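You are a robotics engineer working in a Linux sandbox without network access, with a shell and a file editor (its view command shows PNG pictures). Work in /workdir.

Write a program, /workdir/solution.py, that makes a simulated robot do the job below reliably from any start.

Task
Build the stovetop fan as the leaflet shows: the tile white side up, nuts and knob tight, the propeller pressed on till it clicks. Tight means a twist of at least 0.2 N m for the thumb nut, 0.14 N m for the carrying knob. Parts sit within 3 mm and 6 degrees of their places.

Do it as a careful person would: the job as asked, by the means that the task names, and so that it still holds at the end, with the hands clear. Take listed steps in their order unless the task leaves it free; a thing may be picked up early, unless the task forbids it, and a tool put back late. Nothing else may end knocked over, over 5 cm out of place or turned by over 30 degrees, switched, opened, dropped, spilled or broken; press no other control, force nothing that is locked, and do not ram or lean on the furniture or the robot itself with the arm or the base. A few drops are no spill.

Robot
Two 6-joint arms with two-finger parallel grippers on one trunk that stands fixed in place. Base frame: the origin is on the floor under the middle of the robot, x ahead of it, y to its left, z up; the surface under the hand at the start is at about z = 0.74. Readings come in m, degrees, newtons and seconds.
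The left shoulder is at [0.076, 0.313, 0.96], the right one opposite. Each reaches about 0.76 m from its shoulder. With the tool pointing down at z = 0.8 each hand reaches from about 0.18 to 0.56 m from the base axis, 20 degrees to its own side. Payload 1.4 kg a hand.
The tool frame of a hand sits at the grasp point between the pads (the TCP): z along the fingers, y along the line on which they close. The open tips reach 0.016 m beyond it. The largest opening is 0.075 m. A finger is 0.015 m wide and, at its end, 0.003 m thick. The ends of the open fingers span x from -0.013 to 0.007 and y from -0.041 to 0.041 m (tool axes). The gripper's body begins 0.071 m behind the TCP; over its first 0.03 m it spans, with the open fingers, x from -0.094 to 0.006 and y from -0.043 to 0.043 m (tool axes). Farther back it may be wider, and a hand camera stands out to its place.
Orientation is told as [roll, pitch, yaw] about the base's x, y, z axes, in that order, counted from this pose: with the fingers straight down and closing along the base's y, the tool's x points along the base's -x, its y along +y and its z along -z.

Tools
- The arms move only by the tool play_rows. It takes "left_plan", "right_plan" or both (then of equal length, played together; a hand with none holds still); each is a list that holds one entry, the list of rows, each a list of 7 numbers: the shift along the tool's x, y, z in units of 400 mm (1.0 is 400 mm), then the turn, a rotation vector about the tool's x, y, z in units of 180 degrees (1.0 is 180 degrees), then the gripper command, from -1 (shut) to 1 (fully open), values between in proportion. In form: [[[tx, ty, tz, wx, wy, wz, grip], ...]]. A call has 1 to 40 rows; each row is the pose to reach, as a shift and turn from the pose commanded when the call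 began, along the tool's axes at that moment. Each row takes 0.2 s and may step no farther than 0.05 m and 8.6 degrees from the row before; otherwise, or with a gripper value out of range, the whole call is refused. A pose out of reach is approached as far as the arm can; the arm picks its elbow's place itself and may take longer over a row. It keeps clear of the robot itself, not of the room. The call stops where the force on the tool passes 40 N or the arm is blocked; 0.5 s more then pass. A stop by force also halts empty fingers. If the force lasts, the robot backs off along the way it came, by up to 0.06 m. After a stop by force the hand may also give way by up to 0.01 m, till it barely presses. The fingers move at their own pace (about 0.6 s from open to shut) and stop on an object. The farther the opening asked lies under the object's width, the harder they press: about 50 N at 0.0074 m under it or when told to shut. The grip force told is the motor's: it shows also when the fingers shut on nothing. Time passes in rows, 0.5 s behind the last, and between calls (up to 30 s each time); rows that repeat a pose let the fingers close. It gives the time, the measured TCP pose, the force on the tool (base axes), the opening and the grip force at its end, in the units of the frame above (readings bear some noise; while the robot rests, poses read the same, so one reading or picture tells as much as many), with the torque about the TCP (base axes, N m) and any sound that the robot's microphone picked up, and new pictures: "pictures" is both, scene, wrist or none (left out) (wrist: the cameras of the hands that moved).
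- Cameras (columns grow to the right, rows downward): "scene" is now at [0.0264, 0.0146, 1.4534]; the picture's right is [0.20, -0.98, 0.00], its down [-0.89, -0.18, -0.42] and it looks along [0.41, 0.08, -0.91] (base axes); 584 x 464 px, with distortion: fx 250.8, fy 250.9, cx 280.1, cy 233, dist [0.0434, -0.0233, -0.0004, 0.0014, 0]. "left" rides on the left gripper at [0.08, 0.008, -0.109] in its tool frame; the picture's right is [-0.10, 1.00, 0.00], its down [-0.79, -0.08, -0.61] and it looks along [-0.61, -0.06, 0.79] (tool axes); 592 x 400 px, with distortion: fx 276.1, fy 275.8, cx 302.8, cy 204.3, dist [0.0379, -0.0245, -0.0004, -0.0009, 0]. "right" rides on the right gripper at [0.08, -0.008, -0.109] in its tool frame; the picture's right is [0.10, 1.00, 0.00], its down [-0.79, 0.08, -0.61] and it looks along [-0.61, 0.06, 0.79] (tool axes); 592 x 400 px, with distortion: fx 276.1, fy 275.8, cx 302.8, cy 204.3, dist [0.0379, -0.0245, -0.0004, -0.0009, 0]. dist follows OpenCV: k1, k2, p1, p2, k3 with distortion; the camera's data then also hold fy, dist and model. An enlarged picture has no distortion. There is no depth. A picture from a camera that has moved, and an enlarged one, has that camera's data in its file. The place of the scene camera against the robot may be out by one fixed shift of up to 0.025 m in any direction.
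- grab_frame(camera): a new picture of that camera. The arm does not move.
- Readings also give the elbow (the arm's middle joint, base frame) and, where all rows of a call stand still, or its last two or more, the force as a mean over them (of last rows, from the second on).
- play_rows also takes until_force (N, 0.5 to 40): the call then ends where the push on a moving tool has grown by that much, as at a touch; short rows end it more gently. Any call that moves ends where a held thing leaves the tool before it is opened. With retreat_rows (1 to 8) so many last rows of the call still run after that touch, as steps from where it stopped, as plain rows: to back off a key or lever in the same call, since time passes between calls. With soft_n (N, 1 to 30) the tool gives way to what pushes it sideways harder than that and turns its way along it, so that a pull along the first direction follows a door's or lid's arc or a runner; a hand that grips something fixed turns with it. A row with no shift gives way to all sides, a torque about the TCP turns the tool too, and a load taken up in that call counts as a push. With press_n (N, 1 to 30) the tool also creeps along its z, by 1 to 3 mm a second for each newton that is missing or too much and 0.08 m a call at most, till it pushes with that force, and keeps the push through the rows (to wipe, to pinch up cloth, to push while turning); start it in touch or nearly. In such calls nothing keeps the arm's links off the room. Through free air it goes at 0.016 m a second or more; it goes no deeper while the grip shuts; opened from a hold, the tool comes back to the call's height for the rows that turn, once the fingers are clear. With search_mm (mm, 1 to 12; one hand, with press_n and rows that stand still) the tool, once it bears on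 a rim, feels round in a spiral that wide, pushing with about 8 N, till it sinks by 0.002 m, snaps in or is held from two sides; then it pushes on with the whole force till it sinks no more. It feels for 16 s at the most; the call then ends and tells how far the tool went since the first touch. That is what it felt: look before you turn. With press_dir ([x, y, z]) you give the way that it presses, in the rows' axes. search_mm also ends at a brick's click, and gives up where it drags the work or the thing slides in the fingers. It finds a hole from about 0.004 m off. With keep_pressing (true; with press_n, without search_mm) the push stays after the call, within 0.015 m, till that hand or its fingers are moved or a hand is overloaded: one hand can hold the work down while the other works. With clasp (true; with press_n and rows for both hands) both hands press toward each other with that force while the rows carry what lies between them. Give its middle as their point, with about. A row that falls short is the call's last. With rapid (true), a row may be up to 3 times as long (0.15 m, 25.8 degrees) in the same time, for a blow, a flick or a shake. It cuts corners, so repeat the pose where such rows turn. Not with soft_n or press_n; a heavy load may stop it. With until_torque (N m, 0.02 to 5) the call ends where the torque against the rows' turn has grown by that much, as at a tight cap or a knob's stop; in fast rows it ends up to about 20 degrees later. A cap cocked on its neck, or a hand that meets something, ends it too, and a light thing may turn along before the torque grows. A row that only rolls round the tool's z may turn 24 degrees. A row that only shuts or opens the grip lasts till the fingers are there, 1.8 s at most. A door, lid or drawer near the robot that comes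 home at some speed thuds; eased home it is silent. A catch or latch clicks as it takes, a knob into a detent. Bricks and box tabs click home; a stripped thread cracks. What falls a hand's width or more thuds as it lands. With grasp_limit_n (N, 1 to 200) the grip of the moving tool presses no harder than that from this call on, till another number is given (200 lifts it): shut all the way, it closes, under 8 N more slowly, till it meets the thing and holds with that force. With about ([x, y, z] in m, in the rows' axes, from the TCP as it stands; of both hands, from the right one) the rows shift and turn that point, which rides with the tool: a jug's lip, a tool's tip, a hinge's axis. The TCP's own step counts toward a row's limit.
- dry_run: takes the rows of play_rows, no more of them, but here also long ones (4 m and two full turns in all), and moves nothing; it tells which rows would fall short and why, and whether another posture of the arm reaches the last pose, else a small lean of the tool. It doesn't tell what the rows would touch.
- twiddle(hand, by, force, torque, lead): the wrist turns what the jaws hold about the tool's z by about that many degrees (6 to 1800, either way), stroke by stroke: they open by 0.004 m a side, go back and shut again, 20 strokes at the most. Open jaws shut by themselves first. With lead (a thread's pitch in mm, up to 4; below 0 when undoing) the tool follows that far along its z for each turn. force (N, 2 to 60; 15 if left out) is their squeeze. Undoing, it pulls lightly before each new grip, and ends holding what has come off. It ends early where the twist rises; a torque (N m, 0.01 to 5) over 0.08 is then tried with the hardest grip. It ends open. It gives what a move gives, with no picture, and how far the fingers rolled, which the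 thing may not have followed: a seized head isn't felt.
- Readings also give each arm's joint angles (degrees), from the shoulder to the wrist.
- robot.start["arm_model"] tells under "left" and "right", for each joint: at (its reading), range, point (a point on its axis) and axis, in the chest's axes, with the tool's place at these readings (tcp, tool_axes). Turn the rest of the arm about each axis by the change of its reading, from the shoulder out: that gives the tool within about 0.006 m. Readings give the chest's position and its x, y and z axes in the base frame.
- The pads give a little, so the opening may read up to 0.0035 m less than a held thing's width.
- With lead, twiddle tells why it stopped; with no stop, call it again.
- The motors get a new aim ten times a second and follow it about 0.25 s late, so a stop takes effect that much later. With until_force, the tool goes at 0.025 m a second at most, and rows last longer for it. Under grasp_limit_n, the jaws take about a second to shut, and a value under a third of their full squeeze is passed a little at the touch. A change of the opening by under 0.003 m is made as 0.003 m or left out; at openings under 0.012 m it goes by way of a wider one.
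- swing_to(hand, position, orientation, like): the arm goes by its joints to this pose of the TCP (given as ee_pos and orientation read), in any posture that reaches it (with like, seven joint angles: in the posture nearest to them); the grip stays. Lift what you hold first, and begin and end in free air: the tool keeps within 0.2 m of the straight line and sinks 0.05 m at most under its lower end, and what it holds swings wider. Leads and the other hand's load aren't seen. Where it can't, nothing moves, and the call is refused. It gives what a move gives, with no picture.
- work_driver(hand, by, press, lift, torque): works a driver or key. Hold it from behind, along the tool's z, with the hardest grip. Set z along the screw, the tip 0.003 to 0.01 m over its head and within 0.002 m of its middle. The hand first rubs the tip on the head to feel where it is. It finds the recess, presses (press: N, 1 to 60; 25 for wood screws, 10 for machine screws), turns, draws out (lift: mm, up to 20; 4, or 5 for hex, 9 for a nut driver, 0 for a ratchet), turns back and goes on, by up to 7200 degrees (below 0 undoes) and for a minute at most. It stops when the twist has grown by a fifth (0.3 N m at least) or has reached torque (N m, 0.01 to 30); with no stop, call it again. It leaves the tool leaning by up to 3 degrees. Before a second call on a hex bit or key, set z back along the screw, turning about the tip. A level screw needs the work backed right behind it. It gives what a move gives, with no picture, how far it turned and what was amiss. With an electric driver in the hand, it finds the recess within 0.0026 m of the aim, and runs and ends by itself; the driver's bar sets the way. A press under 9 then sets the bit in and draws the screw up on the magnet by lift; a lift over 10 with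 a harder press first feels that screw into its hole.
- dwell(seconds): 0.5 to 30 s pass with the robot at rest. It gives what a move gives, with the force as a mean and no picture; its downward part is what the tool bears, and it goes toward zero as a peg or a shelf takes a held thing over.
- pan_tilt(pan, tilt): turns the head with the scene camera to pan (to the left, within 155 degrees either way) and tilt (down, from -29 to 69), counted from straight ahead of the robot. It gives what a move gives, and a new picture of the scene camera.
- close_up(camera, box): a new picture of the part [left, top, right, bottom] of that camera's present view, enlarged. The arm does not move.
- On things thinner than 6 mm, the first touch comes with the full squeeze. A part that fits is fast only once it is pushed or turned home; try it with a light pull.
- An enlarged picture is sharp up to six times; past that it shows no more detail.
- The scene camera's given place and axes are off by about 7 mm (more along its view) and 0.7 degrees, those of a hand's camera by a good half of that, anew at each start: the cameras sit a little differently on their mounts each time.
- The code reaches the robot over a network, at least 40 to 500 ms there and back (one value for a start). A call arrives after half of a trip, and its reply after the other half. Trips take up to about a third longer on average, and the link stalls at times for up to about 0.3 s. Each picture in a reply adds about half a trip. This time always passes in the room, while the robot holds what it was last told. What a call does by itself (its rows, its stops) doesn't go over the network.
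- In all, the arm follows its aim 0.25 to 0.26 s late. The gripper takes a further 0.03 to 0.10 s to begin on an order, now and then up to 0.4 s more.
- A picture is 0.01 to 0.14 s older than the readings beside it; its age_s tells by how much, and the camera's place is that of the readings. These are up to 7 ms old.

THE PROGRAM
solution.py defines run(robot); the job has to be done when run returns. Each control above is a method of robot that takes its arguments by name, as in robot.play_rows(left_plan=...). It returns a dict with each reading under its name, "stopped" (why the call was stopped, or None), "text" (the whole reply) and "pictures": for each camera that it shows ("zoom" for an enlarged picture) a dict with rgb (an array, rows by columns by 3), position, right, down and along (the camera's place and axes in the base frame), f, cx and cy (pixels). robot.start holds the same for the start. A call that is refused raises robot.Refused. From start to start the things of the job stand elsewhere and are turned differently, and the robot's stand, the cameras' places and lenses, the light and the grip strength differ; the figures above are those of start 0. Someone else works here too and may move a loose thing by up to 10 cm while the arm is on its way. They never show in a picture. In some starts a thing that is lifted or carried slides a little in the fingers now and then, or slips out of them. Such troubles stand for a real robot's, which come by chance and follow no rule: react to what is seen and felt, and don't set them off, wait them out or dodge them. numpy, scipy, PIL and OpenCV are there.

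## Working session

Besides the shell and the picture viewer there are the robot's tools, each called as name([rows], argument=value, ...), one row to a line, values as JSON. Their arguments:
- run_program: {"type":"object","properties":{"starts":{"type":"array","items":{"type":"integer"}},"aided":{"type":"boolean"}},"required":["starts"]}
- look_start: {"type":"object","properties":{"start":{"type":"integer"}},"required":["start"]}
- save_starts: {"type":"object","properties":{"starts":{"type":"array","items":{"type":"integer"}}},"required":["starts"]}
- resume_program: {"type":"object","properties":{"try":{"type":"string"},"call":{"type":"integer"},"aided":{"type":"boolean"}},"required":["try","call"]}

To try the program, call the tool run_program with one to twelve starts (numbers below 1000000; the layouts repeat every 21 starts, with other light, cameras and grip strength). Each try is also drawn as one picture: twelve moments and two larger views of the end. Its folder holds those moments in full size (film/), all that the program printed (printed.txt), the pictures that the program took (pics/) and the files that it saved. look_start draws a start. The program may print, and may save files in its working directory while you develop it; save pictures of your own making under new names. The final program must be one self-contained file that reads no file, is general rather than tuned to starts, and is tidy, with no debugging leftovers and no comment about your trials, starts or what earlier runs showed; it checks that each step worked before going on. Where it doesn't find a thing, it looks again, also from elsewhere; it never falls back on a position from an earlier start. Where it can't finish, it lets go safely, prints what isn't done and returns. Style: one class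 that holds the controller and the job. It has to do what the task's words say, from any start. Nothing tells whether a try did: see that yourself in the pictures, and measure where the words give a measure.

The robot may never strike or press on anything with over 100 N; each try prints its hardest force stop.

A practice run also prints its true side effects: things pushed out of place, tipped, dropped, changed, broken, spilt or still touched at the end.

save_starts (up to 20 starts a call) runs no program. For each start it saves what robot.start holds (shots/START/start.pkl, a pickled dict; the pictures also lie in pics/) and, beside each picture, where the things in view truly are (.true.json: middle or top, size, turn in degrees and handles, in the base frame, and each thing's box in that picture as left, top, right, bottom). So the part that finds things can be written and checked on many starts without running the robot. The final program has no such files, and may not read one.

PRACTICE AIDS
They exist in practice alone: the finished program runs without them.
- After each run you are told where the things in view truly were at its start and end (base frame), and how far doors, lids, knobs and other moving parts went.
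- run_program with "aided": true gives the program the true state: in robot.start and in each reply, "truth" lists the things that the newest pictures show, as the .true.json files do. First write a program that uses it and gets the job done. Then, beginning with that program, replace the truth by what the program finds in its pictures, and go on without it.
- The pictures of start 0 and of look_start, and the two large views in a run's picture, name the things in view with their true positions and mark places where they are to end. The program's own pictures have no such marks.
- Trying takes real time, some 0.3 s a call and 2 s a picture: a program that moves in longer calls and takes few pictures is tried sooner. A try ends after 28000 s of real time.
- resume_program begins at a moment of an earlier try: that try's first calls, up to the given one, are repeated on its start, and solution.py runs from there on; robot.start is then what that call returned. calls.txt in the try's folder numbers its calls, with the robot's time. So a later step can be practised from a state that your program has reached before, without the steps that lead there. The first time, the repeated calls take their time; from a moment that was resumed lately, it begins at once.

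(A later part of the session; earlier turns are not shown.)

```bash
cd /workdir && cat src/k_motion.py
```

```text
SEEN = .45    # the share of a part's edges that must be found
SITE = standing(345, 20, -45)    # the fan is built here, facing the right arm
ABEAM = standing(345, 20, 5)    # and turned between the arms for the propeller
SPOTS = np.array([(x, y) for x in range(260, 541, 40) for y in range(-480, 481, 40)
                  if 270 < np.hypot(x - 60, abs(y) - 300) < 545], float)    # where parts may be put down
DOUBTS = np.r_[np.tile([1.5, 1.5, 1.5, 2.5, 2.5, 4], 2), 15, 15, 15, .5, .5, .5]
FAN_ROOM = moved(union(solid(rectangle(-85, 85, -97, 60), 0, 115), solid(square(45), 0, 210)), SITE)["solids"]
THREAD, PITCH = 6.0, 1.0    # how far over its seat a nut or the knob meets the thread, and how far a turn takes it
SWEEP_STEP = 5
RESISTING = .21    # N m: above the twist that the wrist reads on a free thread
PRESS = 12.0    # N: what keeps the fan from turning on the table
TILTS = (0, 10, 20, 30, 35, 40, 45, 50, 55, 60, 70)


def descent(sweep):
    """How far one stroke along these poses takes a part down its thread."""
    return SWEEP_STEP * (len(sweep) - 1) / 360 * PITCH


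class Setback(Exception):
    """A move or a look did not work out."""


class FanBuilder:
    """Holds the controller and the job."""

    def __init__(self, robot):
        self.robot = robot
        self.random = np.random.default_rng(0)
        self.arms = {side: SimpleNamespace(side=side, offsets=np.zeros(6), opening=OPEN, load=None, looks=1,
                                           sag=np.zeros(6), moves=np.full(6, 2), strain=np.zeros(6)) for side in SIDES}
        self.front, self.rear = self.arms["right"], self.arms["left"]
        self.note(robot.start)
        self.cameras = {name: make_picture(raw) for name, raw in robot.start["pictures"].items()}
        for side, arm in self.arms.items():
            arm.aim = arm.q
            arm.mount = arm.told_mount = inv(arm.read) @ self.cameras[side]["pose"]
        self.head_error, self.head_doubt = np.eye(4), 20
        self.head = SimpleNamespace(side="scene")
        self.views, self.places, self.seats, self.viewers, self.fallen = [], [], {}, [], set()
        self.parts = [SimpleNamespace(name=name, kind=kind, shape=kind.shape, pose=None, hand=None, fitted=False,
                                      height=THREAD, twist=0)
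                      for name, kind in KINDS.items() for _ in range(2 if name in ("spacer", "nut") else 1)]
        self.foot, _, self.block, *_ = self.parts
        self.clutter, self.ground = [np.array([[0, 0, 1, -TABLE - 120]])], None

    # ------------------------------------------------------------ moving

    def call(self, tool, **arguments):
        reply = getattr(self.robot, tool)(**arguments)
        self.note(reply)
        return reply

    def note(self, reply):
        for side, arm in self.arms.items():
            if side + "_ee_pos" in reply:
                arm.read = read_pose(reply, side)
                arm.q = inverse(side, arm.read)
                arm.width = reply[side + "_width"] * 1000
                arm.force, arm.torque = np.array(reply[side + "_ft_force"]), np.array(reply[side + "_wrist_torque"])

    def tool(self, arm, q=None):
        """Where the tool truly is at these joint readings."""
        q = arm.q if q is None else q
        return forward(arm.side, q + arm.offsets)

    def joints(self, arm, pose):
        """The joint readings at which the tool is truly at this pose."""
        return inverse(arm.side, pose) - arm.offsets

    def rows(self, arm, aims, openings):
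        back = inv(forward(arm.side, arm.aim))
        return [[*map(float, to_twist(back @ forward(arm.side, aim)) / np.repeat([400, 180], 3)), opening / OPEN * 2 - 1]
                for aim, opening in zip(aims, openings)]

    def send(self, arm, aims, openings=None, **options):
        """Commands these joint angles, one set a row. Gives the reason if the arm was stopped."""
        openings = [arm.opening] * len(aims) if openings is None else openings
        for k in range(0, len(aims), 40):
            plan = {arm.side + "_plan": [self.rows(arm, aims[k:k + 40], openings[k:k + 40])]}
            reply = self.call("play_rows", **plan, **options)
            arm.aim, arm.opening = aims[k:k + 40][-1], openings[k:k + 40][-1]
            if any("out of reach" in name for name in reply):
                self.anchor(arm)
                return "out of reach"
            if reply["stopped"]:
                arm.aim = arm.q
                return reply["stopped"]
        return None

    def insist(self, arm, aims, openings=None):
        reason = self.send(arm, aims, openings)
        if reason:
            raise Setback(f"the {arm.side} arm was stopped: {reason}")

    def give(self, arm, q, point):
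        """By how many degrees the joints give way to a newton along each of the base's axes at a point of the tool."""
        shifts = self.tool(arm, q)[:3, :3] @ jacobian(arm.side, q + arm.offsets, point)[:3]
        return np.degrees(shifts.T) / 1000 / STIFFNESS[:, None]

    def allowance(self, arm, q):
        """How far beyond q the joints must aim, for their sag, their load and the push that they are to give."""
        part = arm.load
        if part is None or not part.kind.weight:
            return arm.strain - arm.sag
        return arm.strain - arm.sag + self.give(arm, q, apply(part.in_hand, part.kind.middle)) @ Z * part.kind.weight

    def lead(self, arm, path, pace, last=None, aim=None):
        """The aims that take the joints along a path in spite of their friction and sag."""
        def steps(a, b, share):
            twist = to_twist(inv(forward(arm.side, a)) @ forward(arm.side, b))
            size = max(np.linalg.norm(twist[:3]) / 40, np.linalg.norm(twist[3:]) / 7, np.abs(b - a).max() / 6)
            return int(size / share) + 1

        last, aims = (arm.q, [arm.aim]) if last is None else (last, [aim])
        for q in path:
            ahead = play(q) * np.sign(q - last) * (np.abs(q - last) > .02) + self.allowance(arm, q)
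            for aim in within_limits(np.linspace(last, q, steps(last, q, pace) + 1)[1:] + ahead):
                aims += list(np.linspace(aims[-1], aim, steps(aims[-1], aim, 1) + 1)[1:])
            last = q
        return aims[1:]

    def follow(self, arm, path, pace=.7, free=True):
        """Moves along a path of joint angles. What a move in free air ends off tells the sag."""
        start, before, aims = arm.q, [arm.q, *path][-2], self.lead(arm, path, pace)
        self.insist(arm, aims + [aims[-1]] * 2 + [within_limits(path[-1] + self.allowance(arm, path[-1]))])
        if free and joint_margin(path[-1]) > 2 and path[-1][2] > 55:
            telling = (np.abs(path[-1] - before) > .2) | (np.abs(path[-1] - start) < .02)
            arm.moves = np.minimum(arm.moves, 1 if np.abs(path[-1] - start).max() > 25 else 2) + telling
            arm.sag = np.clip(arm.sag + (arm.q - path[-1]) * telling / np.maximum(arm.moves, 1), -3.5, 3.5)

    def line(self, arm, start, goal):
        twist = to_twist(inv(start) @ goal)
        count = int(max(np.linalg.norm(twist[:3]) / 15, np.linalg.norm(twist[3:]) / 8)) + 1
        return [self.joints(arm, blend(start, goal, (k + 1) / count)) for k in range(count)]

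    def slide(self, arm, goal, pace=.4, free=True):
        """Moves the tool along a straight line."""
        self.follow(arm, self.line(arm, self.tool(arm), goal), pace, free)

    def nudge(self, arm, goal, point, weights, free=True, movable=1):
        """A small correction with those joints that do more good than their scatter does harm. The
        weights tell how much shifts and turns at that point of the tool matter, in the base's axes."""
        now = self.tool(arm) @ shift(*point)
        axes = weights @ np.kron(np.eye(2), now[:3, :3])
        error = axes @ to_twist(inv(now) @ goal @ shift(*point))
        effect = axes @ jacobian(arm.side, arm.q + arm.offsets, point) * movable
        choices = []
        for used in list(map(np.array, itertools.product((False, True), repeat=6)))[1:]:
            step = np.linalg.lstsq(effect * used, error, rcond=None)[0] * used
            choices.append((np.sum((error - effect @ step) ** 2) + np.sum((effect * used * SCATTER) ** 2), step))
        self.follow(arm, [arm.q + min(choices, key=lambda choice: choice[0])[1]], .4, free)

    def bear(self, arm, force, point):
        """From its next move on, the arm aims beyond its path so as to push with that force at a point of its tool."""
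        arm.strain = self.give(arm, arm.q, point) @ force

    def grip(self, arm, opening):
        self.send(arm, [arm.aim], [opening])

    def ease(self, arm):
        """Takes the strain off the arm."""
        arm.strain = np.zeros(6)
        self.send(arm, self.lead(arm, [arm.q], 1))

    def let_go(self, arm, opening):
        self.ease(arm)
        self.grip(arm, opening)

    def obstacles(self, without=(), margin=0, more=()):
        """The table and, grown by the margin, what stands on it."""
        solids = [*TRUNK["solids"], *self.clutter, *more]
        for part in self.parts:
            if part.pose is not None and part.hand is None and not any(part is other for other in without):
                solids += [planes @ inv(part.pose) for planes in part.shape["solids"]]
        return pack([TABLE_TOP] + [planes - [0, 0, 0, margin] for planes in solids])

    def other(self, arm):
        return self.rear if arm is self.front else self.front

    def balls(self, arm):
        balls = gripper_balls(max(arm.width, arm.opening))
        return balls if arm.load is None else np.r_[balls, part_balls(arm.load.shape, arm.load.in_hand)]

    def room(self, arm):
        """A function that tells how much room the arm would have at given joint angles."""
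        other, balls, obstacles = self.other(arm), self.balls(arm), self.obstacles()
        others = arm_balls(other.side, other.q + other.offsets, self.balls(other))

        def room_at(q):
            placed = arm_balls(arm.side, q + arm.offsets, balls)
            return min(clearance(placed, obstacles), gap(placed, others) - 45)

        return room_at

    def route(self, arm, start, goal):
        """Joint angles by way of which the arm gets from start to goal without touching anything."""
        room = self.room(arm)
        ends = [(end, room(end) - 2) for end in (start, goal)]

        def is_free(path, spare):
            for a, b in zip(path, path[1:]):
                for q in np.linspace(a, b, int(np.abs(b - a).max() / 2.5) + 2):
                    if room(q) < min(spare, *(least + spare / 50 * np.abs(q - end).max() for end, least in ends)):
                        return False
            return True

        for attempt in range(400):
            vias = []
            for end in (start, goal):
                up, back = self.random.random(2) * min(250, 6 * attempt) * (.3 if attempt % 3 == 2 else 1)
                tool = forward(arm.side, end)
                inward = unit((shoulder(arm.side) - tool[:3, 3]) * [1, 1, 0])
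                aside = self.random.normal(0, np.clip(attempt - 30, 0, 50), 3)
                vias.append(within_limits(inverse(arm.side, shift(*Z * up + inward * back / 2 + aside) @ tool)))
            if attempt > 60 and attempt % 2:
                vias.insert(1, within_limits(np.mean(vias, 0) + self.random.normal(0, 20, 6)))
            if is_free([start, *vias, goal], np.interp(attempt, (80, 300), (22, 3))):
                return [*vias, goal] if attempt else [goal]
        raise Setback(f"the {arm.side} arm finds no free way")

    def travel(self, arm, goal):
        self.follow(arm, self.route(arm, arm.q, self.joints(arm, goal)), .5 if arm.load else .8)

    def anchor(self, arm):
        """In free air: commands the present pose anew, so that the command is known again."""
        pose = forward(arm.side, arm.q)
        orientation = Rotation.from_matrix((pose @ DOWN)[:3, :3]).as_euler("xyz", degrees=True)
        arm.aim = arm.q
        try:
            self.call("swing_to", hand=arm.side, position=list(pose[:3, 3] / 1000), orientation=list(orientation))
        except self.robot.Refused:
            pass

    def park(self, arm):
        sign = SIDES[arm.side]
        goal = shift(170, 490 * sign, 950) @ pointing(60 * sign, 10)
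        if np.abs(self.joints(arm, goal) - arm.q).max() > 8:
            self.travel(arm, goal)
```

```bash
cd /workdir && cat src/l_looking.py
```

```text
    # ------------------------------------------------------------ looking

    def camera(self, name):
        """That camera's whole view as it is now, without a new picture."""
        if name == "scene":
            return dict(self.cameras[name], pose=self.cameras[name]["pose"] @ self.head_error)
        return dict(self.cameras[name], pose=self.tool(self.arms[name]) @ self.arms[name].mount)

    def zoom(self, name, points, margin):
        """An enlarged picture of these points and of a margin round them."""
        view = self.camera(name)
        pixels, depth = project(view, points)
        size, spare = view["size"], (margin * view["f"] / depth)[:, None]
        low, high = np.clip((pixels - spare).min(0), 0, size), np.clip((pixels + spare).max(0), 0, size)
        half = size * np.clip(np.max((high - low) / size), 1 / 6, .98) / 2
        middle = np.clip((low + high) / 2, half, size - half)
        reply = self.call("close_up", camera=name, box=[int(v) for v in (*(middle - half), *(middle + half))])
        picture = make_picture(reply["pictures"]["zoom"])
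        if name in self.arms:    # the camera's given pose tells the joint angles with less noise than the readings
            arm = self.arms[name]
            arm.looks += 1
            arm.told_mount = blend(arm.told_mount, inv(arm.read) @ picture["pose"], 1 / min(arm.looks, 12))
            arm.q = inverse(name, picture["pose"] @ inv(arm.told_mount))
        return dict(picture, pose=self.camera(name)["pose"])

    def blockers(self, without=()):
        """The solids that may hide something."""
        solids = TRUNK["solids"][:1]
        for arm in self.arms.values():
            solids += moved(gripper_shape(arm.width), self.tool(arm))["solids"][:-1]
        for part in self.parts:
            if part.pose is not None and not any(part is other for other in without):
                pose = part.pose if part.hand is None else self.tool(part.hand) @ part.in_hand
                solids += [planes @ inv(pose) for planes in part.shape["solids"]]
        return solids

    def find_mount(self, arm):
        """Finds where the hand's camera truly sits from the outline of the fingers."""
        for azimuth in (0, -30, 30):
            self.travel(arm, shift(200, 300 * SIDES[arm.side], 950) @ pointing(azimuth, 10))
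            self.grip(arm, 50)
            outline, tool = finger_outline(arm.width), self.tool(arm)
            picture = self.zoom(arm.side, apply(tool, outline["point"]), 10)
            guesses = [tool @ shift(*arm.mount[:3, 2] * depth) for depth in range(-18, 19, 6)]
            pose, quality = search_pose(outline, guesses, [picture], leeway([8, 8, 8, .15, .15, .15]), reach=12)
            if quality > .6:
                arm.mount = inv(pose) @ picture["pose"]
                return
        raise Setback(f"the {arm.side} camera does not show the fingers")

    def viewpoint(self, arm, point, swing, tilt, nearest):
        """A free pose from which the hand's camera looks at the point, or None."""
        room, azimuth = self.room(arm), heading(point - shoulder(arm.side)) + swing
        for distance, more in itertools.product(np.arange(nearest, 420, 30), (0, 10, 20, 30)):
            pose = shift(*point) @ pointing(azimuth, tilt + more) @ shift(*-apply(arm.mount, [0, 0, distance]))
            q = self.joints(arm, pose)
            if joint_margin(q) > 2 and room(q) > 30:
                return pose
        return None

    def survey(self):
        """Parks the arms and finds the parts and the leaflet with the scene camera."""
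        for arm in self.arms.values():
            self.park(arm)
        corners = [[[x + dx, y + dy, TABLE] for dx in (0, 340) for dy in (0, 320)]
                   for x in (200, 540) for y in range(-640, 640, 320)]
        chart = table_map([self.zoom("scene", np.array(points), 8) for points in corners])
        ground = cv2.fillConvexPoly(np.zeros(chart.shape[:2], np.uint8), largest_patch(chart[..., 0] < .1), 1)
        sheet = largest_patch((chart[..., 0] > .12) & (chart[..., 2] > .2) & (ground > 0))
        self.clutter = []
        if cv2.contourArea(sheet) > 100 ** 2:
            cv2.fillConvexPoly(ground, sheet, 0)
            self.clutter = leaflet_solids(MAP_CORNER - sheet[:, ::-1])
        self.ground = cv2.erode(ground, np.ones((9, 9)))
        before = [(part.name, part.kind, part.pose) for part in self.parts if part.pose is not None]
        self.fallen |= {part.name for part in self.parts if part.pose is None and self.places}
        for part in self.parts:
            part.pose = part.pose if part.fitted else None
        for part in sorted(self.parts, key=lambda part: part.name in self.fallen):
            if not part.fitted or part is self.foot and not self.sight(part, "scene", 8):
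                self.spot(part, "scene", chart)
        for name, kind, pose in before:    # what does not show now may be hidden where it last was
            twins = sorted((part for part in self.parts if part.name == name), key=lambda part: part.pose is not None)
            if twins[0].pose is None and all(part.pose is None or np.abs(part.pose - pose)[:2, 3].max() > 15 for part in twins):
                self.lay(twins[0], kind, pose)

    def lay(self, part, kind, pose):
        """Notes how and where a part lies."""
        part.shape = part.shape if kind is part.kind else kind.shape
        part.kind, part.pose = kind, pose

    def search(self, part):
        """Looks for a part with the hands' cameras, over one stretch of the table after another."""
        self.fallen.add(part.name)
        for arm in self.arms.values():
            self.park(self.other(arm))
            for x, y in ((420, 60), (620, 130), (620, 380), (380, 330)):
                point = np.array([x, y * SIDES[arm.side], TABLE])
                tool = self.viewpoint(arm, point, 0, 10, 330)
                if tool is not None:
                    self.travel(arm, tool)
                    self.spot(part, arm.side, table_map([self.zoom(arm.side, point[None], 400)]))
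                    if part.pose is not None:
                        return
        raise Setback(f"the {part.name} is not to be seen")

    def spot(self, part, name, chart):
        """Tries the likeliest patches of that camera's map for the part, and notes its pose, or None."""
        eye, taken = self.camera(name)["pose"][:3, 3], np.zeros_like(self.ground)
        for other in self.parts:
            if other is not part and other.pose is not None:
                cv2.fillConvexPoly(taken, cv2.convexHull(map_pixels(apply(other.pose, other.shape["point"]), eye)), 1)
        allowed = self.ground > cv2.dilate(taken, np.ones((7, 7)))
        best = (.42 if name == "scene" else .55, KINDS[part.name], None)
        for kind in LYING[part.name] if part.name in self.fallen else [KINDS[part.name]]:
            for point, _ in colour_spots(chart, allowed, kind.colour, kind.spread, kind.size, 4):
                fit = self.recognise(part, kind, name, point)
                best = max(best, fit, key=lambda fit: fit[0])
                if fit[0] > .66:
                    break
        self.lay(part, *best[1:])

    def recognise(self, part, kind, name, point):
        """Looks toward a point for the part, lying as that kind. Gives the share of edges found, the kind and the pose."""
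        eye = self.camera(name)["pose"][:3, 3]
        point = eye + (point - eye) * (TABLE + kind.middle[2] - eye[2]) / (point[2] - eye[2])
        picture = self.zoom(name, point[None], kind.size + 20)
        guesses = [shift(*point) @ turn(Z, yaw) @ shift(*-kind.middle)
                   for yaw in np.arange(0, max(kind.period, 1), 8 if kind.size > 50 else 12)]
        pose, quality = search_pose(part.shape if part is self.foot else kind.shape, guesses, [picture],
                                    leeway([50, 50, self.head_doubt, .5, .5, 10]), self.blockers([part]),
                                    reach=8 + kind.size / 4, tries=8, level=TABLE)
        if kind.white is not None and kind.white != is_white(picture, apply(pose, Z * kind.top)):
            quality -= .15
        return quality, kind, pose

    def sight(self, part, name, reach, stiffness=None):
        """Looks at a standing part and notes its pose. Gives the picture if the part showed in it."""
        picture = self.zoom(name, apply(part.pose, part.shape["point"]), reach + 3)
        stiffness = leeway([30, 30, 2.5, .7, .7, 10 if part.kind.period else .01]) if stiffness is None else stiffness
        yaws = np.linspace(-1, 1, 2 * int(reach / 8) + 1) * reach / 3 if part.kind.period and reach >= 8 else [0]
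        guesses = [part.pose @ turn(Z, yaw) for yaw in yaws]
        pose, quality = search_pose(part.shape, guesses, [picture], stiffness, self.blockers([part]), reach, 5,
                                    part.pose[2, 3])
        if quality < SEEN:
            return None
        part.pose = pose
        return picture

    def approach(self, part, arm, reach):
        """Looks at the part that the hand is about to take; if it is not there, it counts as lost."""
        picture = self.sight(part, arm.side, reach)
        if picture is None:
            part.pose = None
            raise Setback(f"the {part.name} is not where it was")
        return picture

    def walk_round(self, part):
        """Takes a hand's camera to one close view of the part after another; yields the arm each time."""
        arms = sorted(self.arms.values(), key=lambda arm: np.linalg.norm(part.pose[:3, 3] - shoulder(arm.side)))
        for arm, swing in itertools.product(arms, (0, -40, 40)):
            tool = self.viewpoint(arm, apply(part.pose, part.kind.middle), swing, 10, 200)
            if tool is not None:
                self.park(self.other(arm))
                self.travel(arm, tool)
                self.grip(arm, OPEN)
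                yield arm

    def examine(self, part):
        """Finds out from close by how a part lies that may have fallen."""
        point, totals = apply(part.pose, part.kind.middle), 0
        for arm in self.walk_round(part) if len(LYING[part.name]) > 1 else ():
            fits = [self.recognise(part, kind, arm.side, point) for kind in LYING[part.name]]
            totals = totals + np.array([fit[0] for fit in fits])
            self.lay(part, *fits[np.argmax(totals)][1:])
            if np.ptp(np.sort(totals)[-2:]) > .14:
                break

    def find_front(self, block):
        """Only its pocket tells the block's front from its back: looks for that till it is sure."""
        evidence = 0
        for arm in self.walk_round(block):
            picture = self.approach(block, arm, 22)
            for sign, yaw in ((1, 0), (-1, 180)):
                evidence += sign * pocket_evidence(block.shape, block.pose @ turn(Z, yaw), picture, self.blockers([block]))
            if abs(evidence) > 8:
                break
        block.pose = block.pose @ turn(Z, 180 * (evidence < 0))

    def calibrate(self):
        """Looks at the foot with all cameras, and works out by how much the joint readings and the
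        scene camera's given pose are off."""
        foot, place = self.foot, len(self.places)
        free = leeway([50, 50, 50, 5, 5, 10])
        if self.sight(foot, "scene", 15, leeway([50, 50, 50, 1, 1, 10])):
            self.views.append((place, None, self.cameras["scene"]["pose"], inv(self.camera("scene")["pose"]) @ foot.pose))
        self.places.append(foot.pose[:, :])
        self.adjust()
        for arm in self.arms.values():
            seen = 0
            for swing, tilt in ((0, 0), (-40, 0), (40, 0), (0, 25), (-30, 20), (30, 20)):
                pose = self.viewpoint(arm, apply(foot.pose, foot.kind.middle), swing, tilt, 240)
                if pose is None or seen >= (2 if place else 4):
                    continue
                self.travel(arm, pose)
                if self.sight(foot, arm.side, 12 if seen or place else 45, free):
                    self.views.append((place, arm, arm.q, inv(self.camera(arm.side)["pose"]) @ foot.pose))
                    self.adjust()
                    seen += 1
            self.park(arm)

    def adjust(self):
        """Fits the joints' offsets, the scene camera's error and the foot's places to all views."""
        def unpack(values):
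            self.arms["left"].offsets, self.arms["right"].offsets = values[:6], values[6:12]
            self.head_error = from_twist(values[12:18])
            return [standing(*place) for place in values[18:].reshape(-1, 3)]

        def misfit(values):
            places, misses = unpack(values), [values[:18] / DOUBTS]
            for place, arm, reading, seen in self.views:
                camera = reading @ self.head_error if arm is None else self.tool(arm, reading) @ arm.mount
                spread = [1.5, 1.5, 4, 1, 1, .4] if arm is None else [1, 1, 1, .35, .35, .3]
                misses.append(to_twist(inv(places[place]) @ camera @ seen) / spread)
            return np.concatenate(misses)

        guess = np.r_[np.zeros(18), np.ravel([[*pose[:2, 3], heading(pose[:3, 0])] for pose in self.places])]
        self.places = unpack(least_squares(misfit, guess, loss="soft_l1", f_scale=2).x)
        self.foot.pose, self.head_doubt = self.places[-1], 4
```

```bash
cd /workdir && cat src/m_handling.py
```

```text
    # ------------------------------------------------------------ picking up and putting down

    def resting(self, part):
        """The pose of a loose part, level and, unless it lies on the fan, on the table."""
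        x, y, _ = apply(inv(self.foot.pose), part.pose[:3, 3])
        on_fan = self.foot.fitted and part is not self.foot and abs(x) < 75 and -87 < y < 50
        return upright(part.pose, max(part.pose[2, 3], TABLE + 8) if on_fan else TABLE)

    def efforts(self, part, pose, ways, spare, opening, obstacles=None):
        """Yields those ways to grip the part that have room at this pose, and how awkward they are."""
        on_fan = [self.foot] if pose[2, 3] > TABLE + 4 else []
        obstacles, balls = obstacles or self.obstacles([part, *on_fan], 7), gripper_balls(opening)
        near = pack([planes @ inv(place) for shape, place in [(part.shape, pose), *[(fan.shape, fan.pose) for fan in on_fan]]
                     for planes in shape["solids"]])
        for way in ways:
            arm, hold = self.arms[way.side], pose @ grasp(part.kind, way)
            q = self.joints(arm, hold)
            if joint_margin(q) <= spare:
                continue
            over = self.joints(arm, backed(hold) if on_fan else shift(z=15) @ backed(hold))
            margin = min(joint_margin(q), joint_margin(over) + 3)
            if margin > spare:
                placed, raised = (arm_balls(arm.side, angles + arm.offsets, balls) for angles in (q, over))
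                if clearance(np.r_[placed, raised], obstacles) > 1.5 and clearance(placed, near) > 1.5:
                    yield way, abs(way.tilt) + 2 * max(0, 20 - margin) + abs(q[5]) / 8 + abs(q[4] - 90) / 8

    def usable(self, part, pose, ways, spare=4, choice=25, opening=None, obstacles=None):
        """Those ways to grip the part that have room at this pose, the easiest first."""
        rated = dict(self.efforts(part, pose, ways, spare, opening or part.kind.opening, obstacles))
        return [way for way in sorted(rated, key=rated.get) if rated[way] < min(rated.values()) + choice]

    def grips(self, part, obstacles=None):
        """The few easiest ways in which each hand can grip the part where it stands."""
        return [way for side in SIDES
                for way in self.usable(part, self.resting(part), self.ways(part, TILTS, [side]), obstacles=obstacles)[:4]]

    def ways(self, part, tilts=TILTS, sides=SIDES):
        return [Way(side, azimuth, tilt) for side in sides for azimuth in part.kind.azimuths for tilt in tilts]

    def in_site(self, part, pose):
        """Whether the part would be in the way of the fan or of the hand in front of it, or be boxed in by the fan."""
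        x, y, _ = apply(inv(SITE) @ pose, part.shape["point"][::8]).T
        if np.any((np.abs(x) < 100) & (y > -230) & (y < 95)):
            return True
        return np.hypot(x, y).min() < 200 and not any(self.efforts(
            part, pose, self.ways(part, (20, 35, 0)), 8, part.kind.opening, self.obstacles(self.parts, 7, FAN_ROOM)))

    def is_vacant(self, part, pose, keep_clear):
        """Whether the part can stand at this pose, clear of the other parts, of some points and of the building site."""
        points = apply(pose, part.shape["point"][::8])[:, :2]
        others = [apply(other.pose, other.shape["point"][::8]) for other in self.parts
                  if other is not part and other.pose is not None and other.hand is None]
        return (all(cdist(points, other[:, :2]).min() > 35 for other in [*others, *keep_clear])
                and (part is self.foot or not self.in_site(part, pose)))

    def plan_hop(self, part, ways, wanted=None, keep_clear=()):
        """One of the ways to grip the part, and a place to put it from which it can be gripped as
        wanted, or at least more easily than now."""
        @functools.cache
        def worth(x, y, yaw):
            pose = standing(x, y, yaw)
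            if not self.is_vacant(part, pose, keep_clear):
                return 0
            return 2 if wanted is None or any(self.efforts(part, pose, wanted, 14, part.kind.opening)) else 1

        spots = sorted(SPOTS, key=lambda spot: np.linalg.norm(spot - part.pose[:2, 3]))
        best = (-np.inf, None, None)
        for spot, way in itertools.product(spots, ways):
            outward = heading(spot - shoulder(way.side)[:2]) - way.azimuth
            for swing in (0, -20, 20, -40, 40, -60, 60, -70, 70, -85, 85):
                pose = standing(*spot, outward + swing)
                merit = worth(*spot, (outward + swing) * bool(part.kind.period))
                score = self.random.random() * 30 - np.linalg.norm(spot - [400, 0]) / 5 + abs(swing) / 4
                if (merit == 2 or merit and score > best[0]) and self.usable(part, pose, [way], 8):
                    if merit == 2:
                        return way, pose
                    best = (score, way, pose)
        if best[1] is None:
            raise Setback(f"there is no place to put the {part.name}")
        return best[1:]

    def hop(self, part, wanted=None, keep_clear=()):
        """Moves a part on the table toward where it can be gripped as wanted."""
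        ways = self.grips(part)
        if ways:
            way, pose = self.plan_hop(part, ways, wanted, keep_clear)
            self.pick(part, way)
            self.put(part, pose)
        elif keep_clear:
            raise Setback(f"no hand can take the {part.name}")
        else:
            self.make_reachable(part)

    def make_reachable(self, part):
        """For a part that no hand can grip: moves aside what is in the way, or draws the part nearer."""
        others = [other for other in self.parts if other is not part and not other.fitted and other.pose is not None]
        pose, choices = self.resting(part), []
        courses = [(self.arms[way.side], [pose @ grasp(part.kind, way), shift(z=15) @ backed(pose @ grasp(part.kind, way))],
                    gripper_balls(part.kind.opening)) for way in self.grips(part, self.obstacles([part, *others], 7))]
        for arm, tools, balls in courses or self.drags(part):
            swept = np.concatenate([arm_balls(arm.side, inverse(arm.side, tool), balls) for tool in tools])
            blockers = [other for other in others if clearance(swept, pack(moved(other.shape, other.pose)["solids"])) < 10]
            choices.append((sum(other.kind.size for other in blockers), blockers, swept, arm, tools))
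        if not choices:
            raise Setback(f"no hand can reach the {part.name}")
        _, blockers, swept, arm, tools = min(choices, key=lambda choice: choice[0])
        if blockers:
            self.hop(blockers[0], None, [swept[swept[:, 2] - swept[:, 3] < TABLE + 110]])
        else:
            self.draw_nearer(part, arm, tools)

    def drags(self, part):
        """Yields the ways to draw the part nearer, with the shut fingers sloping over its far edge: the
        arm, the poses of its tool, and the balls of all that moves."""
        pose, points = self.resting(part), part.shape["point"]
        crown = apply(pose, points[np.abs(points[:, 2] - part.kind.top) < 2])
        middle = apply(pose, [*part.kind.grip[:2], part.kind.top])
        for arm, swing, roll, tilt in itertools.product(self.arms.values(), (0, -20, 20), (90, -90), (52, 58)):
            frame = standing(*middle[:2], heading(middle - shoulder(arm.side)) + swing, middle[2])
            along, across, _ = apply(inv(frame), crown).T
            edge = along[np.abs(across) < 8].max(initial=0)
            tool = frame @ shift(edge + 8, 0, -1.5) @ pointing(0, tilt) @ turn(Z, roll) @ shift(z=-TIP[2])
            tools = [shift(*-frame[:3, 0] * distance) @ tool for distance in (0, 35, 70)]
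            if all(joint_margin(self.joints(arm, tool)) > 2 for tool in tools):
                yield arm, tools, np.r_[gripper_balls(0), part_balls(part.shape, inv(tool) @ pose)]

    def draw_nearer(self, part, arm, tools):
        """Presses the shut fingers lightly on the far edge of the part and draws it along the table."""
        believed, way = part.pose[:3, 3], (tools[-1] - tools[0])[:3, 3]
        self.park(self.other(arm))
        self.grip(arm, 0)
        for move, up, reach in ((self.travel, 40, 22), (self.slide, 12, 6)):
            move(arm, shift(*part.pose[:3, 3] - believed + up * Z) @ tools[0])
            self.approach(part, arm, reach)
        tool = shift(*part.pose[:3, 3] - believed) @ tools[0]
        self.slide(arm, tool, .2, False)
        self.bear(arm, -3.5 * Z, [0, 0, TIP[2]])
        self.slide(arm, tool, .2, False)
        self.slide(arm, shift(*way) @ tool, .15, False)
        self.ease(arm)
        self.slide(arm, shift(z=40) @ self.tool(arm))
        part.pose = shift(*way) @ part.pose
        self.approach(part, arm, 25)

    def tip_over(self, part):
        """Takes a fallen part with the tool sloping one way, and puts it down with the tool sloping the
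        other way. Where the slopes fall short of a quarter turn, it comes down a little cocked."""
        way = self.fetch(part, tipping_ways(part.kind))
        change = turn(Z, way.azimuth + 180 * (way.tilt < 0)) @ part.kind.rest @ inv(part.kind.onto.rest)
        part.in_hand, part.hold = part.in_hand @ change, inv(change) @ part.hold
        self.lay(part, part.kind.onto, part.pose)
        part.way = Way(way.side, round(heading(part.hold[:3, 1]) - 90), steepest(part.kind, way.tilt - 90 * np.sign(way.tilt)))
        place = self.plan_hop(part, [part.way], tipping_ways(part.kind) if part.kind.onto else None)[1]
        pose = place @ grasp(part.kind, part.way) @ part.in_hand
        self.put(part, shift(z=TABLE - apply(pose, part.shape["point"])[:, 2].min()) @ pose)

    def make_ready(self, part):
        """Finds a part that is lost, and sets it upright if it has fallen over."""
        if part.pose is None:
            self.search(part)
        if part.name in self.fallen:
            self.examine(part)
        while part.kind.onto:
            self.tip_over(part)
        if part is self.block:
            self.find_front(part)

    def fetch(self, part, wanted):
        """Gets the part into a hand in one of the wanted ways, with regrips on the table as needed."""
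        for _ in range(7):
            ways = self.usable(part, self.resting(part), wanted, 8)
            if ways:
                self.pick(part, ways[0])
                return ways[0]
            self.hop(part, wanted)
        raise Setback(f"the {part.name} does not come to lie as needed")

    def pick(self, part, way):
        arm, kind = self.arms[way.side], part.kind
        hold = grasp(kind, way)
        self.park(self.other(arm))
        self.grip(arm, kind.opening)
        self.travel(arm, shift(z=15) @ backed(part.pose @ hold))
        self.approach(part, arm, 22)
        self.slide(arm, backed(upright(part.pose) @ hold))
        self.approach(part, arm, 6)
        self.slide(arm, upright(part.pose) @ hold, free=False)
        for attempt in range(8):
            if not self.sight(part, arm.side, 3):
                raise Setback(f"the {part.name} is not between the fingers")
            goal = upright(part.pose) @ hold
            miss = (apply(goal, kind.pad) - apply(self.tool(arm), kind.pad)) * [1, 1, 2]
            if np.linalg.norm(miss) < 1.8 + attempt / 5 + kind.size / 100:
                break
            self.nudge(arm, goal, kind.pad, np.diag([1, 1, 2, .7, .7, .7]), False)
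        self.grip(arm, 0)
        part.in_hand, part.hold = centred(inv(self.tool(arm)) @ upright(part.pose), hold), hold
        part.hand, part.way, part.width, part.clarity, part.fitted, arm.load = arm, way, arm.width, .8, False, part
        self.inspect(arm, doubt=4)
        arm.bare_sag, arm.moves = arm.sag, np.full(6, 0 if kind.size > 50 else 2)
        self.slide(arm, shift(z=40) @ self.tool(arm) @ shift(z=-10))
        self.inspect(arm, doubt=4)

    def inspect(self, arm, picture=None, strict=True, doubt=.5):
        """Checks that the hand holds its part, and finds how it sits between the fingers. It is taken
        to have slid by no more than the doubt, unless a pose farther off fits much better."""
        part = arm.load
        if arm.width < 3 or strict and not part.kind.width - 5 < arm.width < part.kind.widest + 2.5:
            raise Setback(f"the fingers do not hold the {part.name}")
        picture = picture or self.zoom(arm.side, apply(self.tool(arm) @ part.in_hand, part.shape["point"]), 6)
        pad = self.tool(arm) @ shift(*part.kind.pad)
        pose, expected = self.tool(arm) @ part.in_hand, self.tool(arm) @ centred(part.in_hand, part.hold)

        def known(slid):
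            return [picture], leeway([slid, .4, slid, .7, min(4, 2 * slid), 1], inv(pose) @ pad), self.blockers([part])

        found, quality = fit_pose(part.shape, pose, *known(doubt), .55 + doubt / 8, expected)
        if quality < part.clarity - .1:
            guesses = [pad @ turn(Y, angle) @ inv(pad) @ pose for angle in range(-20, 21, 5)]
            other, merit = max(fit_pose(part.shape, pose, *known(4), 3, expected),
                               search_pose(part.shape, guesses, *known(4)), key=lambda fit: fit[1])
            if merit > quality + .1:
                found, quality = other, merit
        if quality >= SEEN:
            part.in_hand, part.clarity = inv(self.tool(arm)) @ found, quality
        elif strict:
            raise Setback(f"the {part.name} does not show between the fingers")

    def put(self, part, pose):
        """Stands the held part on the table."""
        arm = part.hand
        self.travel(arm, shift(z=30) @ pose @ inv(part.in_hand))
        self.inspect(arm, strict=False)
        self.slide(arm, shift(z=6) @ pose @ inv(part.in_hand))
        self.slide(arm, shift(z=-4) @ pose @ inv(part.in_hand), .1, False)
        self.release(arm, part.kind.opening)
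        part.pose, part.fitted = upright(part.pose, TABLE), False
        self.withdraw(arm)
        self.approach(part, arm, 10)

    def release(self, arm, opening):
        part = arm.load
        part.pose, part.hand, part.fitted, arm.load = self.tool(arm) @ part.in_hand, None, True, None
        arm.sag = arm.bare_sag
        self.let_go(arm, opening)

    def withdraw(self, arm):
        self.slide(arm, backed(self.tool(arm)))

    def set_up_foot(self):
        """Clears the building site and stands the foot on it."""
        for part in self.parts[1:] * 3:
            if part.pose is not None and self.in_site(part, self.resting(part)):
                self.hop(part)
        self.make_ready(self.foot)
        self.fetch(self.foot, self.usable(self.foot, SITE, self.ways(self.foot), 8, 100))
        self.put(self.foot, SITE)
        self.calibrate()
        self.foot.fitted = True
```

```bash
cd /workdir && cat src/n_fitting.py
```

```text
    # ------------------------------------------------------------ fitting parts to the fan

    def look_at_fan(self, arm, point, reach=4, margin=36):
        """Finds the fan with the hand's camera, most exactly round this point of it."""
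        fan = self.foot
        pictures = [self.zoom(arm.side, apply(fan.pose, fan.shape["point"]), reach + 3),
                    self.zoom(arm.side, apply(fan.pose, [point]), margin)]
        stiffness, blockers = leeway([20, 20, 5, 1, 1, 5]), self.blockers([fan])
        pose, quality = fit_pose(fan.shape, fan.pose, pictures, stiffness, blockers, min(reach, 4), upright(fan.pose))
        if quality < SEEN or reach > 4:
            guesses = [upright(fan.pose) @ turn(Z, yaw) for yaw in range(-9, 10, 3)]
            pose, quality = search_pose(fan.shape, guesses, pictures, stiffness, blockers, 20)
        if quality < SEEN:
            raise Setback("the fan does not show")
        fan.pose = pose
        return pictures[1]

    def watch(self, arm, seat, reach=4):
        """Looks at the fan and at the held part. Gives the part's pose as seen from its seat."""
        part = arm.load
        point = apply(inv(self.foot.pose) @ self.tool(arm) @ part.in_hand, part.kind.middle * [1, 1, 0])
        if self.viewers:
            self.inspect(arm)
            self.watch_across(arm, point, reach)
        else:
            self.inspect(arm, self.look_at_fan(arm, point, reach))
        return inv(self.foot.pose @ seat) @ self.tool(arm) @ part.in_hand

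    def post(self, viewer, point, swings, tilts, nearest):
        """Sets a hand's camera where it sees the fan round this point from the side."""
        for swing, tilt in itertools.product(swings, tilts):
            tool = self.viewpoint(viewer, apply(self.foot.pose, point), swing, tilt, nearest)
            if tool is not None:
                self.travel(viewer, tool)
                return self.enlist(viewer, point)
        raise Setback(f"the {viewer.side} camera finds no place to watch from")

    def enlist(self, viewer, point):
        """Has that camera watch from now on; each has a pose of its own for the fan."""
        believed = self.foot.pose
        self.look_at_fan(viewer, point, 15)
        viewer.fan, self.foot.pose = self.foot.pose, believed
        self.viewers.append(viewer)

    def watch_across(self, arm, point, reach):
        """The held part hides the fan from its own hand, so other cameras look at both."""
        fan, part = self.foot, arm.load
        held, believed, pictures = self.tool(arm) @ part.in_hand, fan.pose, []
        for viewer in self.viewers:
            fan.pose = viewer.fan
            picture = self.look_at_fan(viewer, point, 2, 85 if part is self.block else 55)
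            viewer.fan, fan.pose = fan.pose, believed
            pictures.append(dict(picture, pose=believed @ inv(viewer.fan) @ picture["pose"]))
        known = (pictures, leeway([8, 8, 8, 2, 2, 2]), self.blockers([part]))
        pose, quality = fit_pose(part.shape, held, *known)
        if quality < SEEN + .1 or reach > 4:
            pose, quality = search_pose(part.shape, [held], *known, 15)
        if quality < SEEN:
            raise Setback(f"the {part.name} does not show at the fan")
        fan.pose = held @ inv(pose) @ believed

    def hand_for(self, arm, seat):
        """The tool's pose that has the held part at this place on the fan; a round part keeps its turn."""
        part, goal = arm.load, self.foot.pose @ seat
        yaw = heading((inv(goal) @ self.tool(arm) @ part.in_hand)[:3, 0])
        return goal @ turn(Z, yaw - wrap(yaw, part.kind.period or 1e-3)) @ inv(part.in_hand)

    def stroke(self, arm):
        """How the held part's underside moves for a degree of the shoulder, which alone lowers it most surely."""
        point = arm.load.in_hand[:3, 3]
        return self.tool(arm)[:3, :3] @ jacobian(arm.side, arm.q + arm.offsets, point)[:3, 1]

    def line_up(self, arm, entry, exact):
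        """Brings the held part just over the entry, so that a stroke of the shoulder takes it in."""
        for attempt in range(16):
            self.watch(arm, entry)
            slope = self.stroke(arm) / self.stroke(arm)[2]
            goal, point = shift(*slope * 4) @ self.hand_for(arm, entry), arm.load.in_hand[:3, 3]
            weights = np.diag([1, 1, .2, .5, .5, arm.load.kind.size / 100 if arm.load.kind.period else .05])
            weights[:2, 2] = -slope[:2]
            now = self.tool(arm) @ shift(*point)
            error = weights @ np.kron(np.eye(2), now[:3, :3]) @ to_twist(inv(now) @ goal @ shift(*point))
            if np.hypot(*error[:2]) < exact * (1 + attempt / 10) and np.abs(error[2:]).max() < .55 + attempt / 30:
                return
            self.nudge(arm, goal, point, weights)
        raise Setback(f"the {arm.load.name} does not come to rest over its place")

    def sink(self, arm, entry, depth):
        """Lowers the held part by the shoulder, aiming a little beyond that depth. Gives how deep it got."""
        height = (inv(self.foot.pose @ entry) @ self.tool(arm) @ arm.load.in_hand)[2, 3]
        self.follow(arm, [arm.q + np.eye(6)[1] * (height + depth + 4) / -self.stroke(arm)[2]], .1, False)
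        return -self.watch(arm, entry)[2, 3]

    def descend(self, arm, entry, depth, exact):
        """Lines the held part up over the entry and lowers it. Gives how deep it got."""
        self.slide(arm, shift(z=8) @ self.hand_for(arm, entry))
        self.line_up(arm, entry, exact)
        return self.sink(arm, entry, depth)

    def enter(self, arm, seat, rise, depth, exact):
        """Lowers the held part till it is that deep in what guides it to its seat."""
        entry = seat @ shift(z=rise)
        for aside in (0, 0, 1, -1, 0, 2, -2, 0):
            sight = inv(self.foot.pose)[:3, :3] @ self.camera(arm.side)["pose"][:3, 2]
            if self.descend(arm, shift(*unit(sight * [1, 1, 0]) * aside * 2 * exact) @ entry, depth, exact) > .6 * depth:
                return
        raise Setback(f"the {arm.load.name} does not go in")

    def lean_in(self, part, seat, rise, tilts, angle, level, nook=None):
        """For a seat that fits too closely for a straight drop: the part goes in cocked by the angle, with
        its near edge or corner first. That is drawn into the nook there, aiming at this level over the
        seat, and the part drops flat when it is let go."""
        arm, half = self.bring(part, seat, rise, tilts), part.kind.width / 2
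        nook = np.sign(apply(inv(self.foot.pose), shoulder(arm.side))) * [1, 1, 0] if nook is None else nook

        def cocked(off, up):
            return seat @ shift(*nook * (half - off) + Z * up) @ turn(unit(np.cross(Z, nook)), angle) @ shift(*-nook * half)

        self.watch(arm, seat, 15)
        self.descend(arm, cocked(2.5, rise), rise, .9)
        for pull in (4, 5, 7, 9, 11, 13):
            before = self.watch(arm, seat)[:3, 3] * nook
            self.slide(arm, self.hand_for(arm, cocked(-pull, level)), .15, False)
            after = self.watch(arm, seat)[:3, 3] * nook
            if after[:2].min() > -.5 and np.max(after - before) < .5:
                break
        self.release(arm, part.kind.width + 10)
        self.withdraw(arm)
        return arm

    def slot_in(self, part, seat, rise, tilts):
        """For a pocket on a wall: the part slides down that wall under a light push, lower edge first."""
        arm, entry = self.bring(part, seat, rise, tilts), seat @ shift(z=rise) @ turn(X, 4)
        back = unit(apply(inv(self.foot.pose @ seat), shoulder(arm.side)) * [1, 1, 0])
        self.watch(arm, seat, 15)
        for _ in range(8):
            self.slide(arm, self.hand_for(arm, shift(*2.5 * back + 9 * Z) @ entry))
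            self.line_up(arm, shift(*1.5 * back + 3 * Z) @ entry, 1.2)
            goal, point = self.tool(arm), part.in_hand[:3, 3]
            self.bear(arm, 2.3 * self.foot.pose[:3, 1], point)
            for _ in range(6):
                self.nudge(arm, goal, point, np.diag([1, 1, .3, 1, 1, 1]), False)
                aside = self.watch(arm, entry)[0, 3]
                goal = shift(*-aside * self.foot.pose[:3, 0]) @ self.tool(arm)
                if abs(aside) < .3:
                    break
            depth = self.sink(arm, entry, 6)
            self.ease(arm)
            if depth > 4:
                return self.settle(arm, seat, 2)
        raise Setback(f"the {part.name} does not go in")

    def settle(self, arm, seat, slack):
        """Lowers the held part in its guide till it is within the slack of its seat, and lets it go."""
        for _ in range(4):
            if self.watch(arm, seat)[2, 3] < slack:
                break
            self.slide(arm, shift(z=-2) @ self.hand_for(arm, seat), .15, False)
        self.release(arm, arm.load.kind.width + 10)
        self.withdraw(arm)
        return arm

    def is_in_view(self, part, seat, eye):
        """Whether the fan leaves most of a part at this place in sight."""
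        points = apply(seat, part.shape["point"][::4])
        return hidden(points, apply(inv(self.foot.pose), eye), self.foot.shape["solids"], -.5).mean() < .3

    def bring(self, part, seat, rise, tilts, sides=SIDES):
        """Fetches the part and holds it over its seat, in a way that has room there and lets the camera see it."""
        entry = seat @ shift(z=rise + 4)
        ways = [way for way in self.ways(part, tilts, sides) if self.is_in_view(
            part, entry, (self.foot.pose @ entry @ grasp(part.kind, way) @ self.arms[way.side].mount)[:3, 3])]
        wanted = {way._replace(azimuth=(way.azimuth - yaw) % 360): yaw
                  for way in self.usable(part, self.foot.pose @ seat, ways, 6, opening=part.kind.width + 8)[::-1]
                  for yaw in range(0, 360, part.kind.period or part.kind.azimuths.step)}
        way = self.fetch(part, list(wanted))
        arm = part.hand
        self.travel(arm, self.foot.pose @ seat @ shift(z=rise + 25) @ turn(Z, wanted[way]) @ inv(part.in_hand))
        return arm

    def insert(self, part, seat, rise, tilts, sides=SIDES, slack=1):
        """Lowers the part over its studs and lets it go on its seat."""
        arm = self.bring(part, seat, rise, tilts, sides)
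        if part is self.block:
            self.post(self.other(arm), apply(seat, [0, 0, rise + 14]), (0, -20, 20), (30, 20, 10), 230)
        self.watch(arm, seat, 15)
        self.enter(arm, seat, rise, min(rise, 5), .35)
        self.settle(arm, seat, slack)
        if self.viewers:
            self.park(arm)
            arm = self.viewers.pop()
            self.foot.pose = arm.fan
        return arm

    def measure(self, arm, part, seat):
        """The pose of a part on the fan as seen from its seat, or None if it is not there. It is looked
        at from two sides; an arm, if given, is at one of them already."""
        fan, point, views = self.foot, apply(seat, part.kind.middle), []
        stands = itertools.product((arm or self.front, self.other(arm or self.front)), (0, -50, 50), (30, 10))
        for viewer, swing, tilt in [(arm, None, None)] * (arm is not None) + list(stands):
            tool = self.tool(arm) if swing is None else self.viewpoint(viewer, apply(fan.pose, point), swing, tilt, 170)
            if tool is None or not self.is_in_view(part, seat, (tool @ viewer.mount)[:3, 3]):
                continue
            eye = apply(inv(fan.pose) @ tool, viewer.mount[:3, 3])
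            if any(angle_between(eye - point, view["pose"][:3, 3] - point) < 35 for view in views):
                continue
            if swing is not None:
                if viewer is not arm:
                    self.park(self.other(viewer))
                self.travel(viewer, tool)
            picture = self.look_at_fan(viewer, point, 4 if swing is None else 15, part.kind.size / 2 + 16)
            views.append(dict(picture, pose=inv(fan.pose) @ picture["pose"]))
            if len(views) == 2:
                break
        known = (views, leeway([3, 3, 3, 3, 3, 3]), fan.shape["solids"])
        pose, quality = fit_pose(part.shape, seat, *known)
        if views and quality < SEEN + .15:
            guesses = [seat @ turn(Z, yaw) for yaw in range(0, part.kind.period % 360 or 1, 6)]
            pose, quality = max((pose, quality), search_pose(part.shape, guesses, *known, 8), key=lambda fit: fit[1])
        return inv(seat) @ pose if quality > SEEN + .05 else None

    def confirm(self, arm, part, seat):
        """Checks that the part sits in its place; gives that place, with the turn that the part has in it."""
        yaw = heading((inv(self.foot.pose @ seat) @ part.pose)[:3, 0])
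        seat = seat @ turn(Z, yaw - wrap(yaw, part.kind.period if part.kind.keyed else 1e-3))
        error = self.measure(arm, part, seat)
        if error is None or not is_seated(part.kind, error):
            raise Setback(f"the {part.name} does not sit in its place")
        return seat @ standing(*to_twist(error)[[0, 1, 5]] / 2, 0)
```

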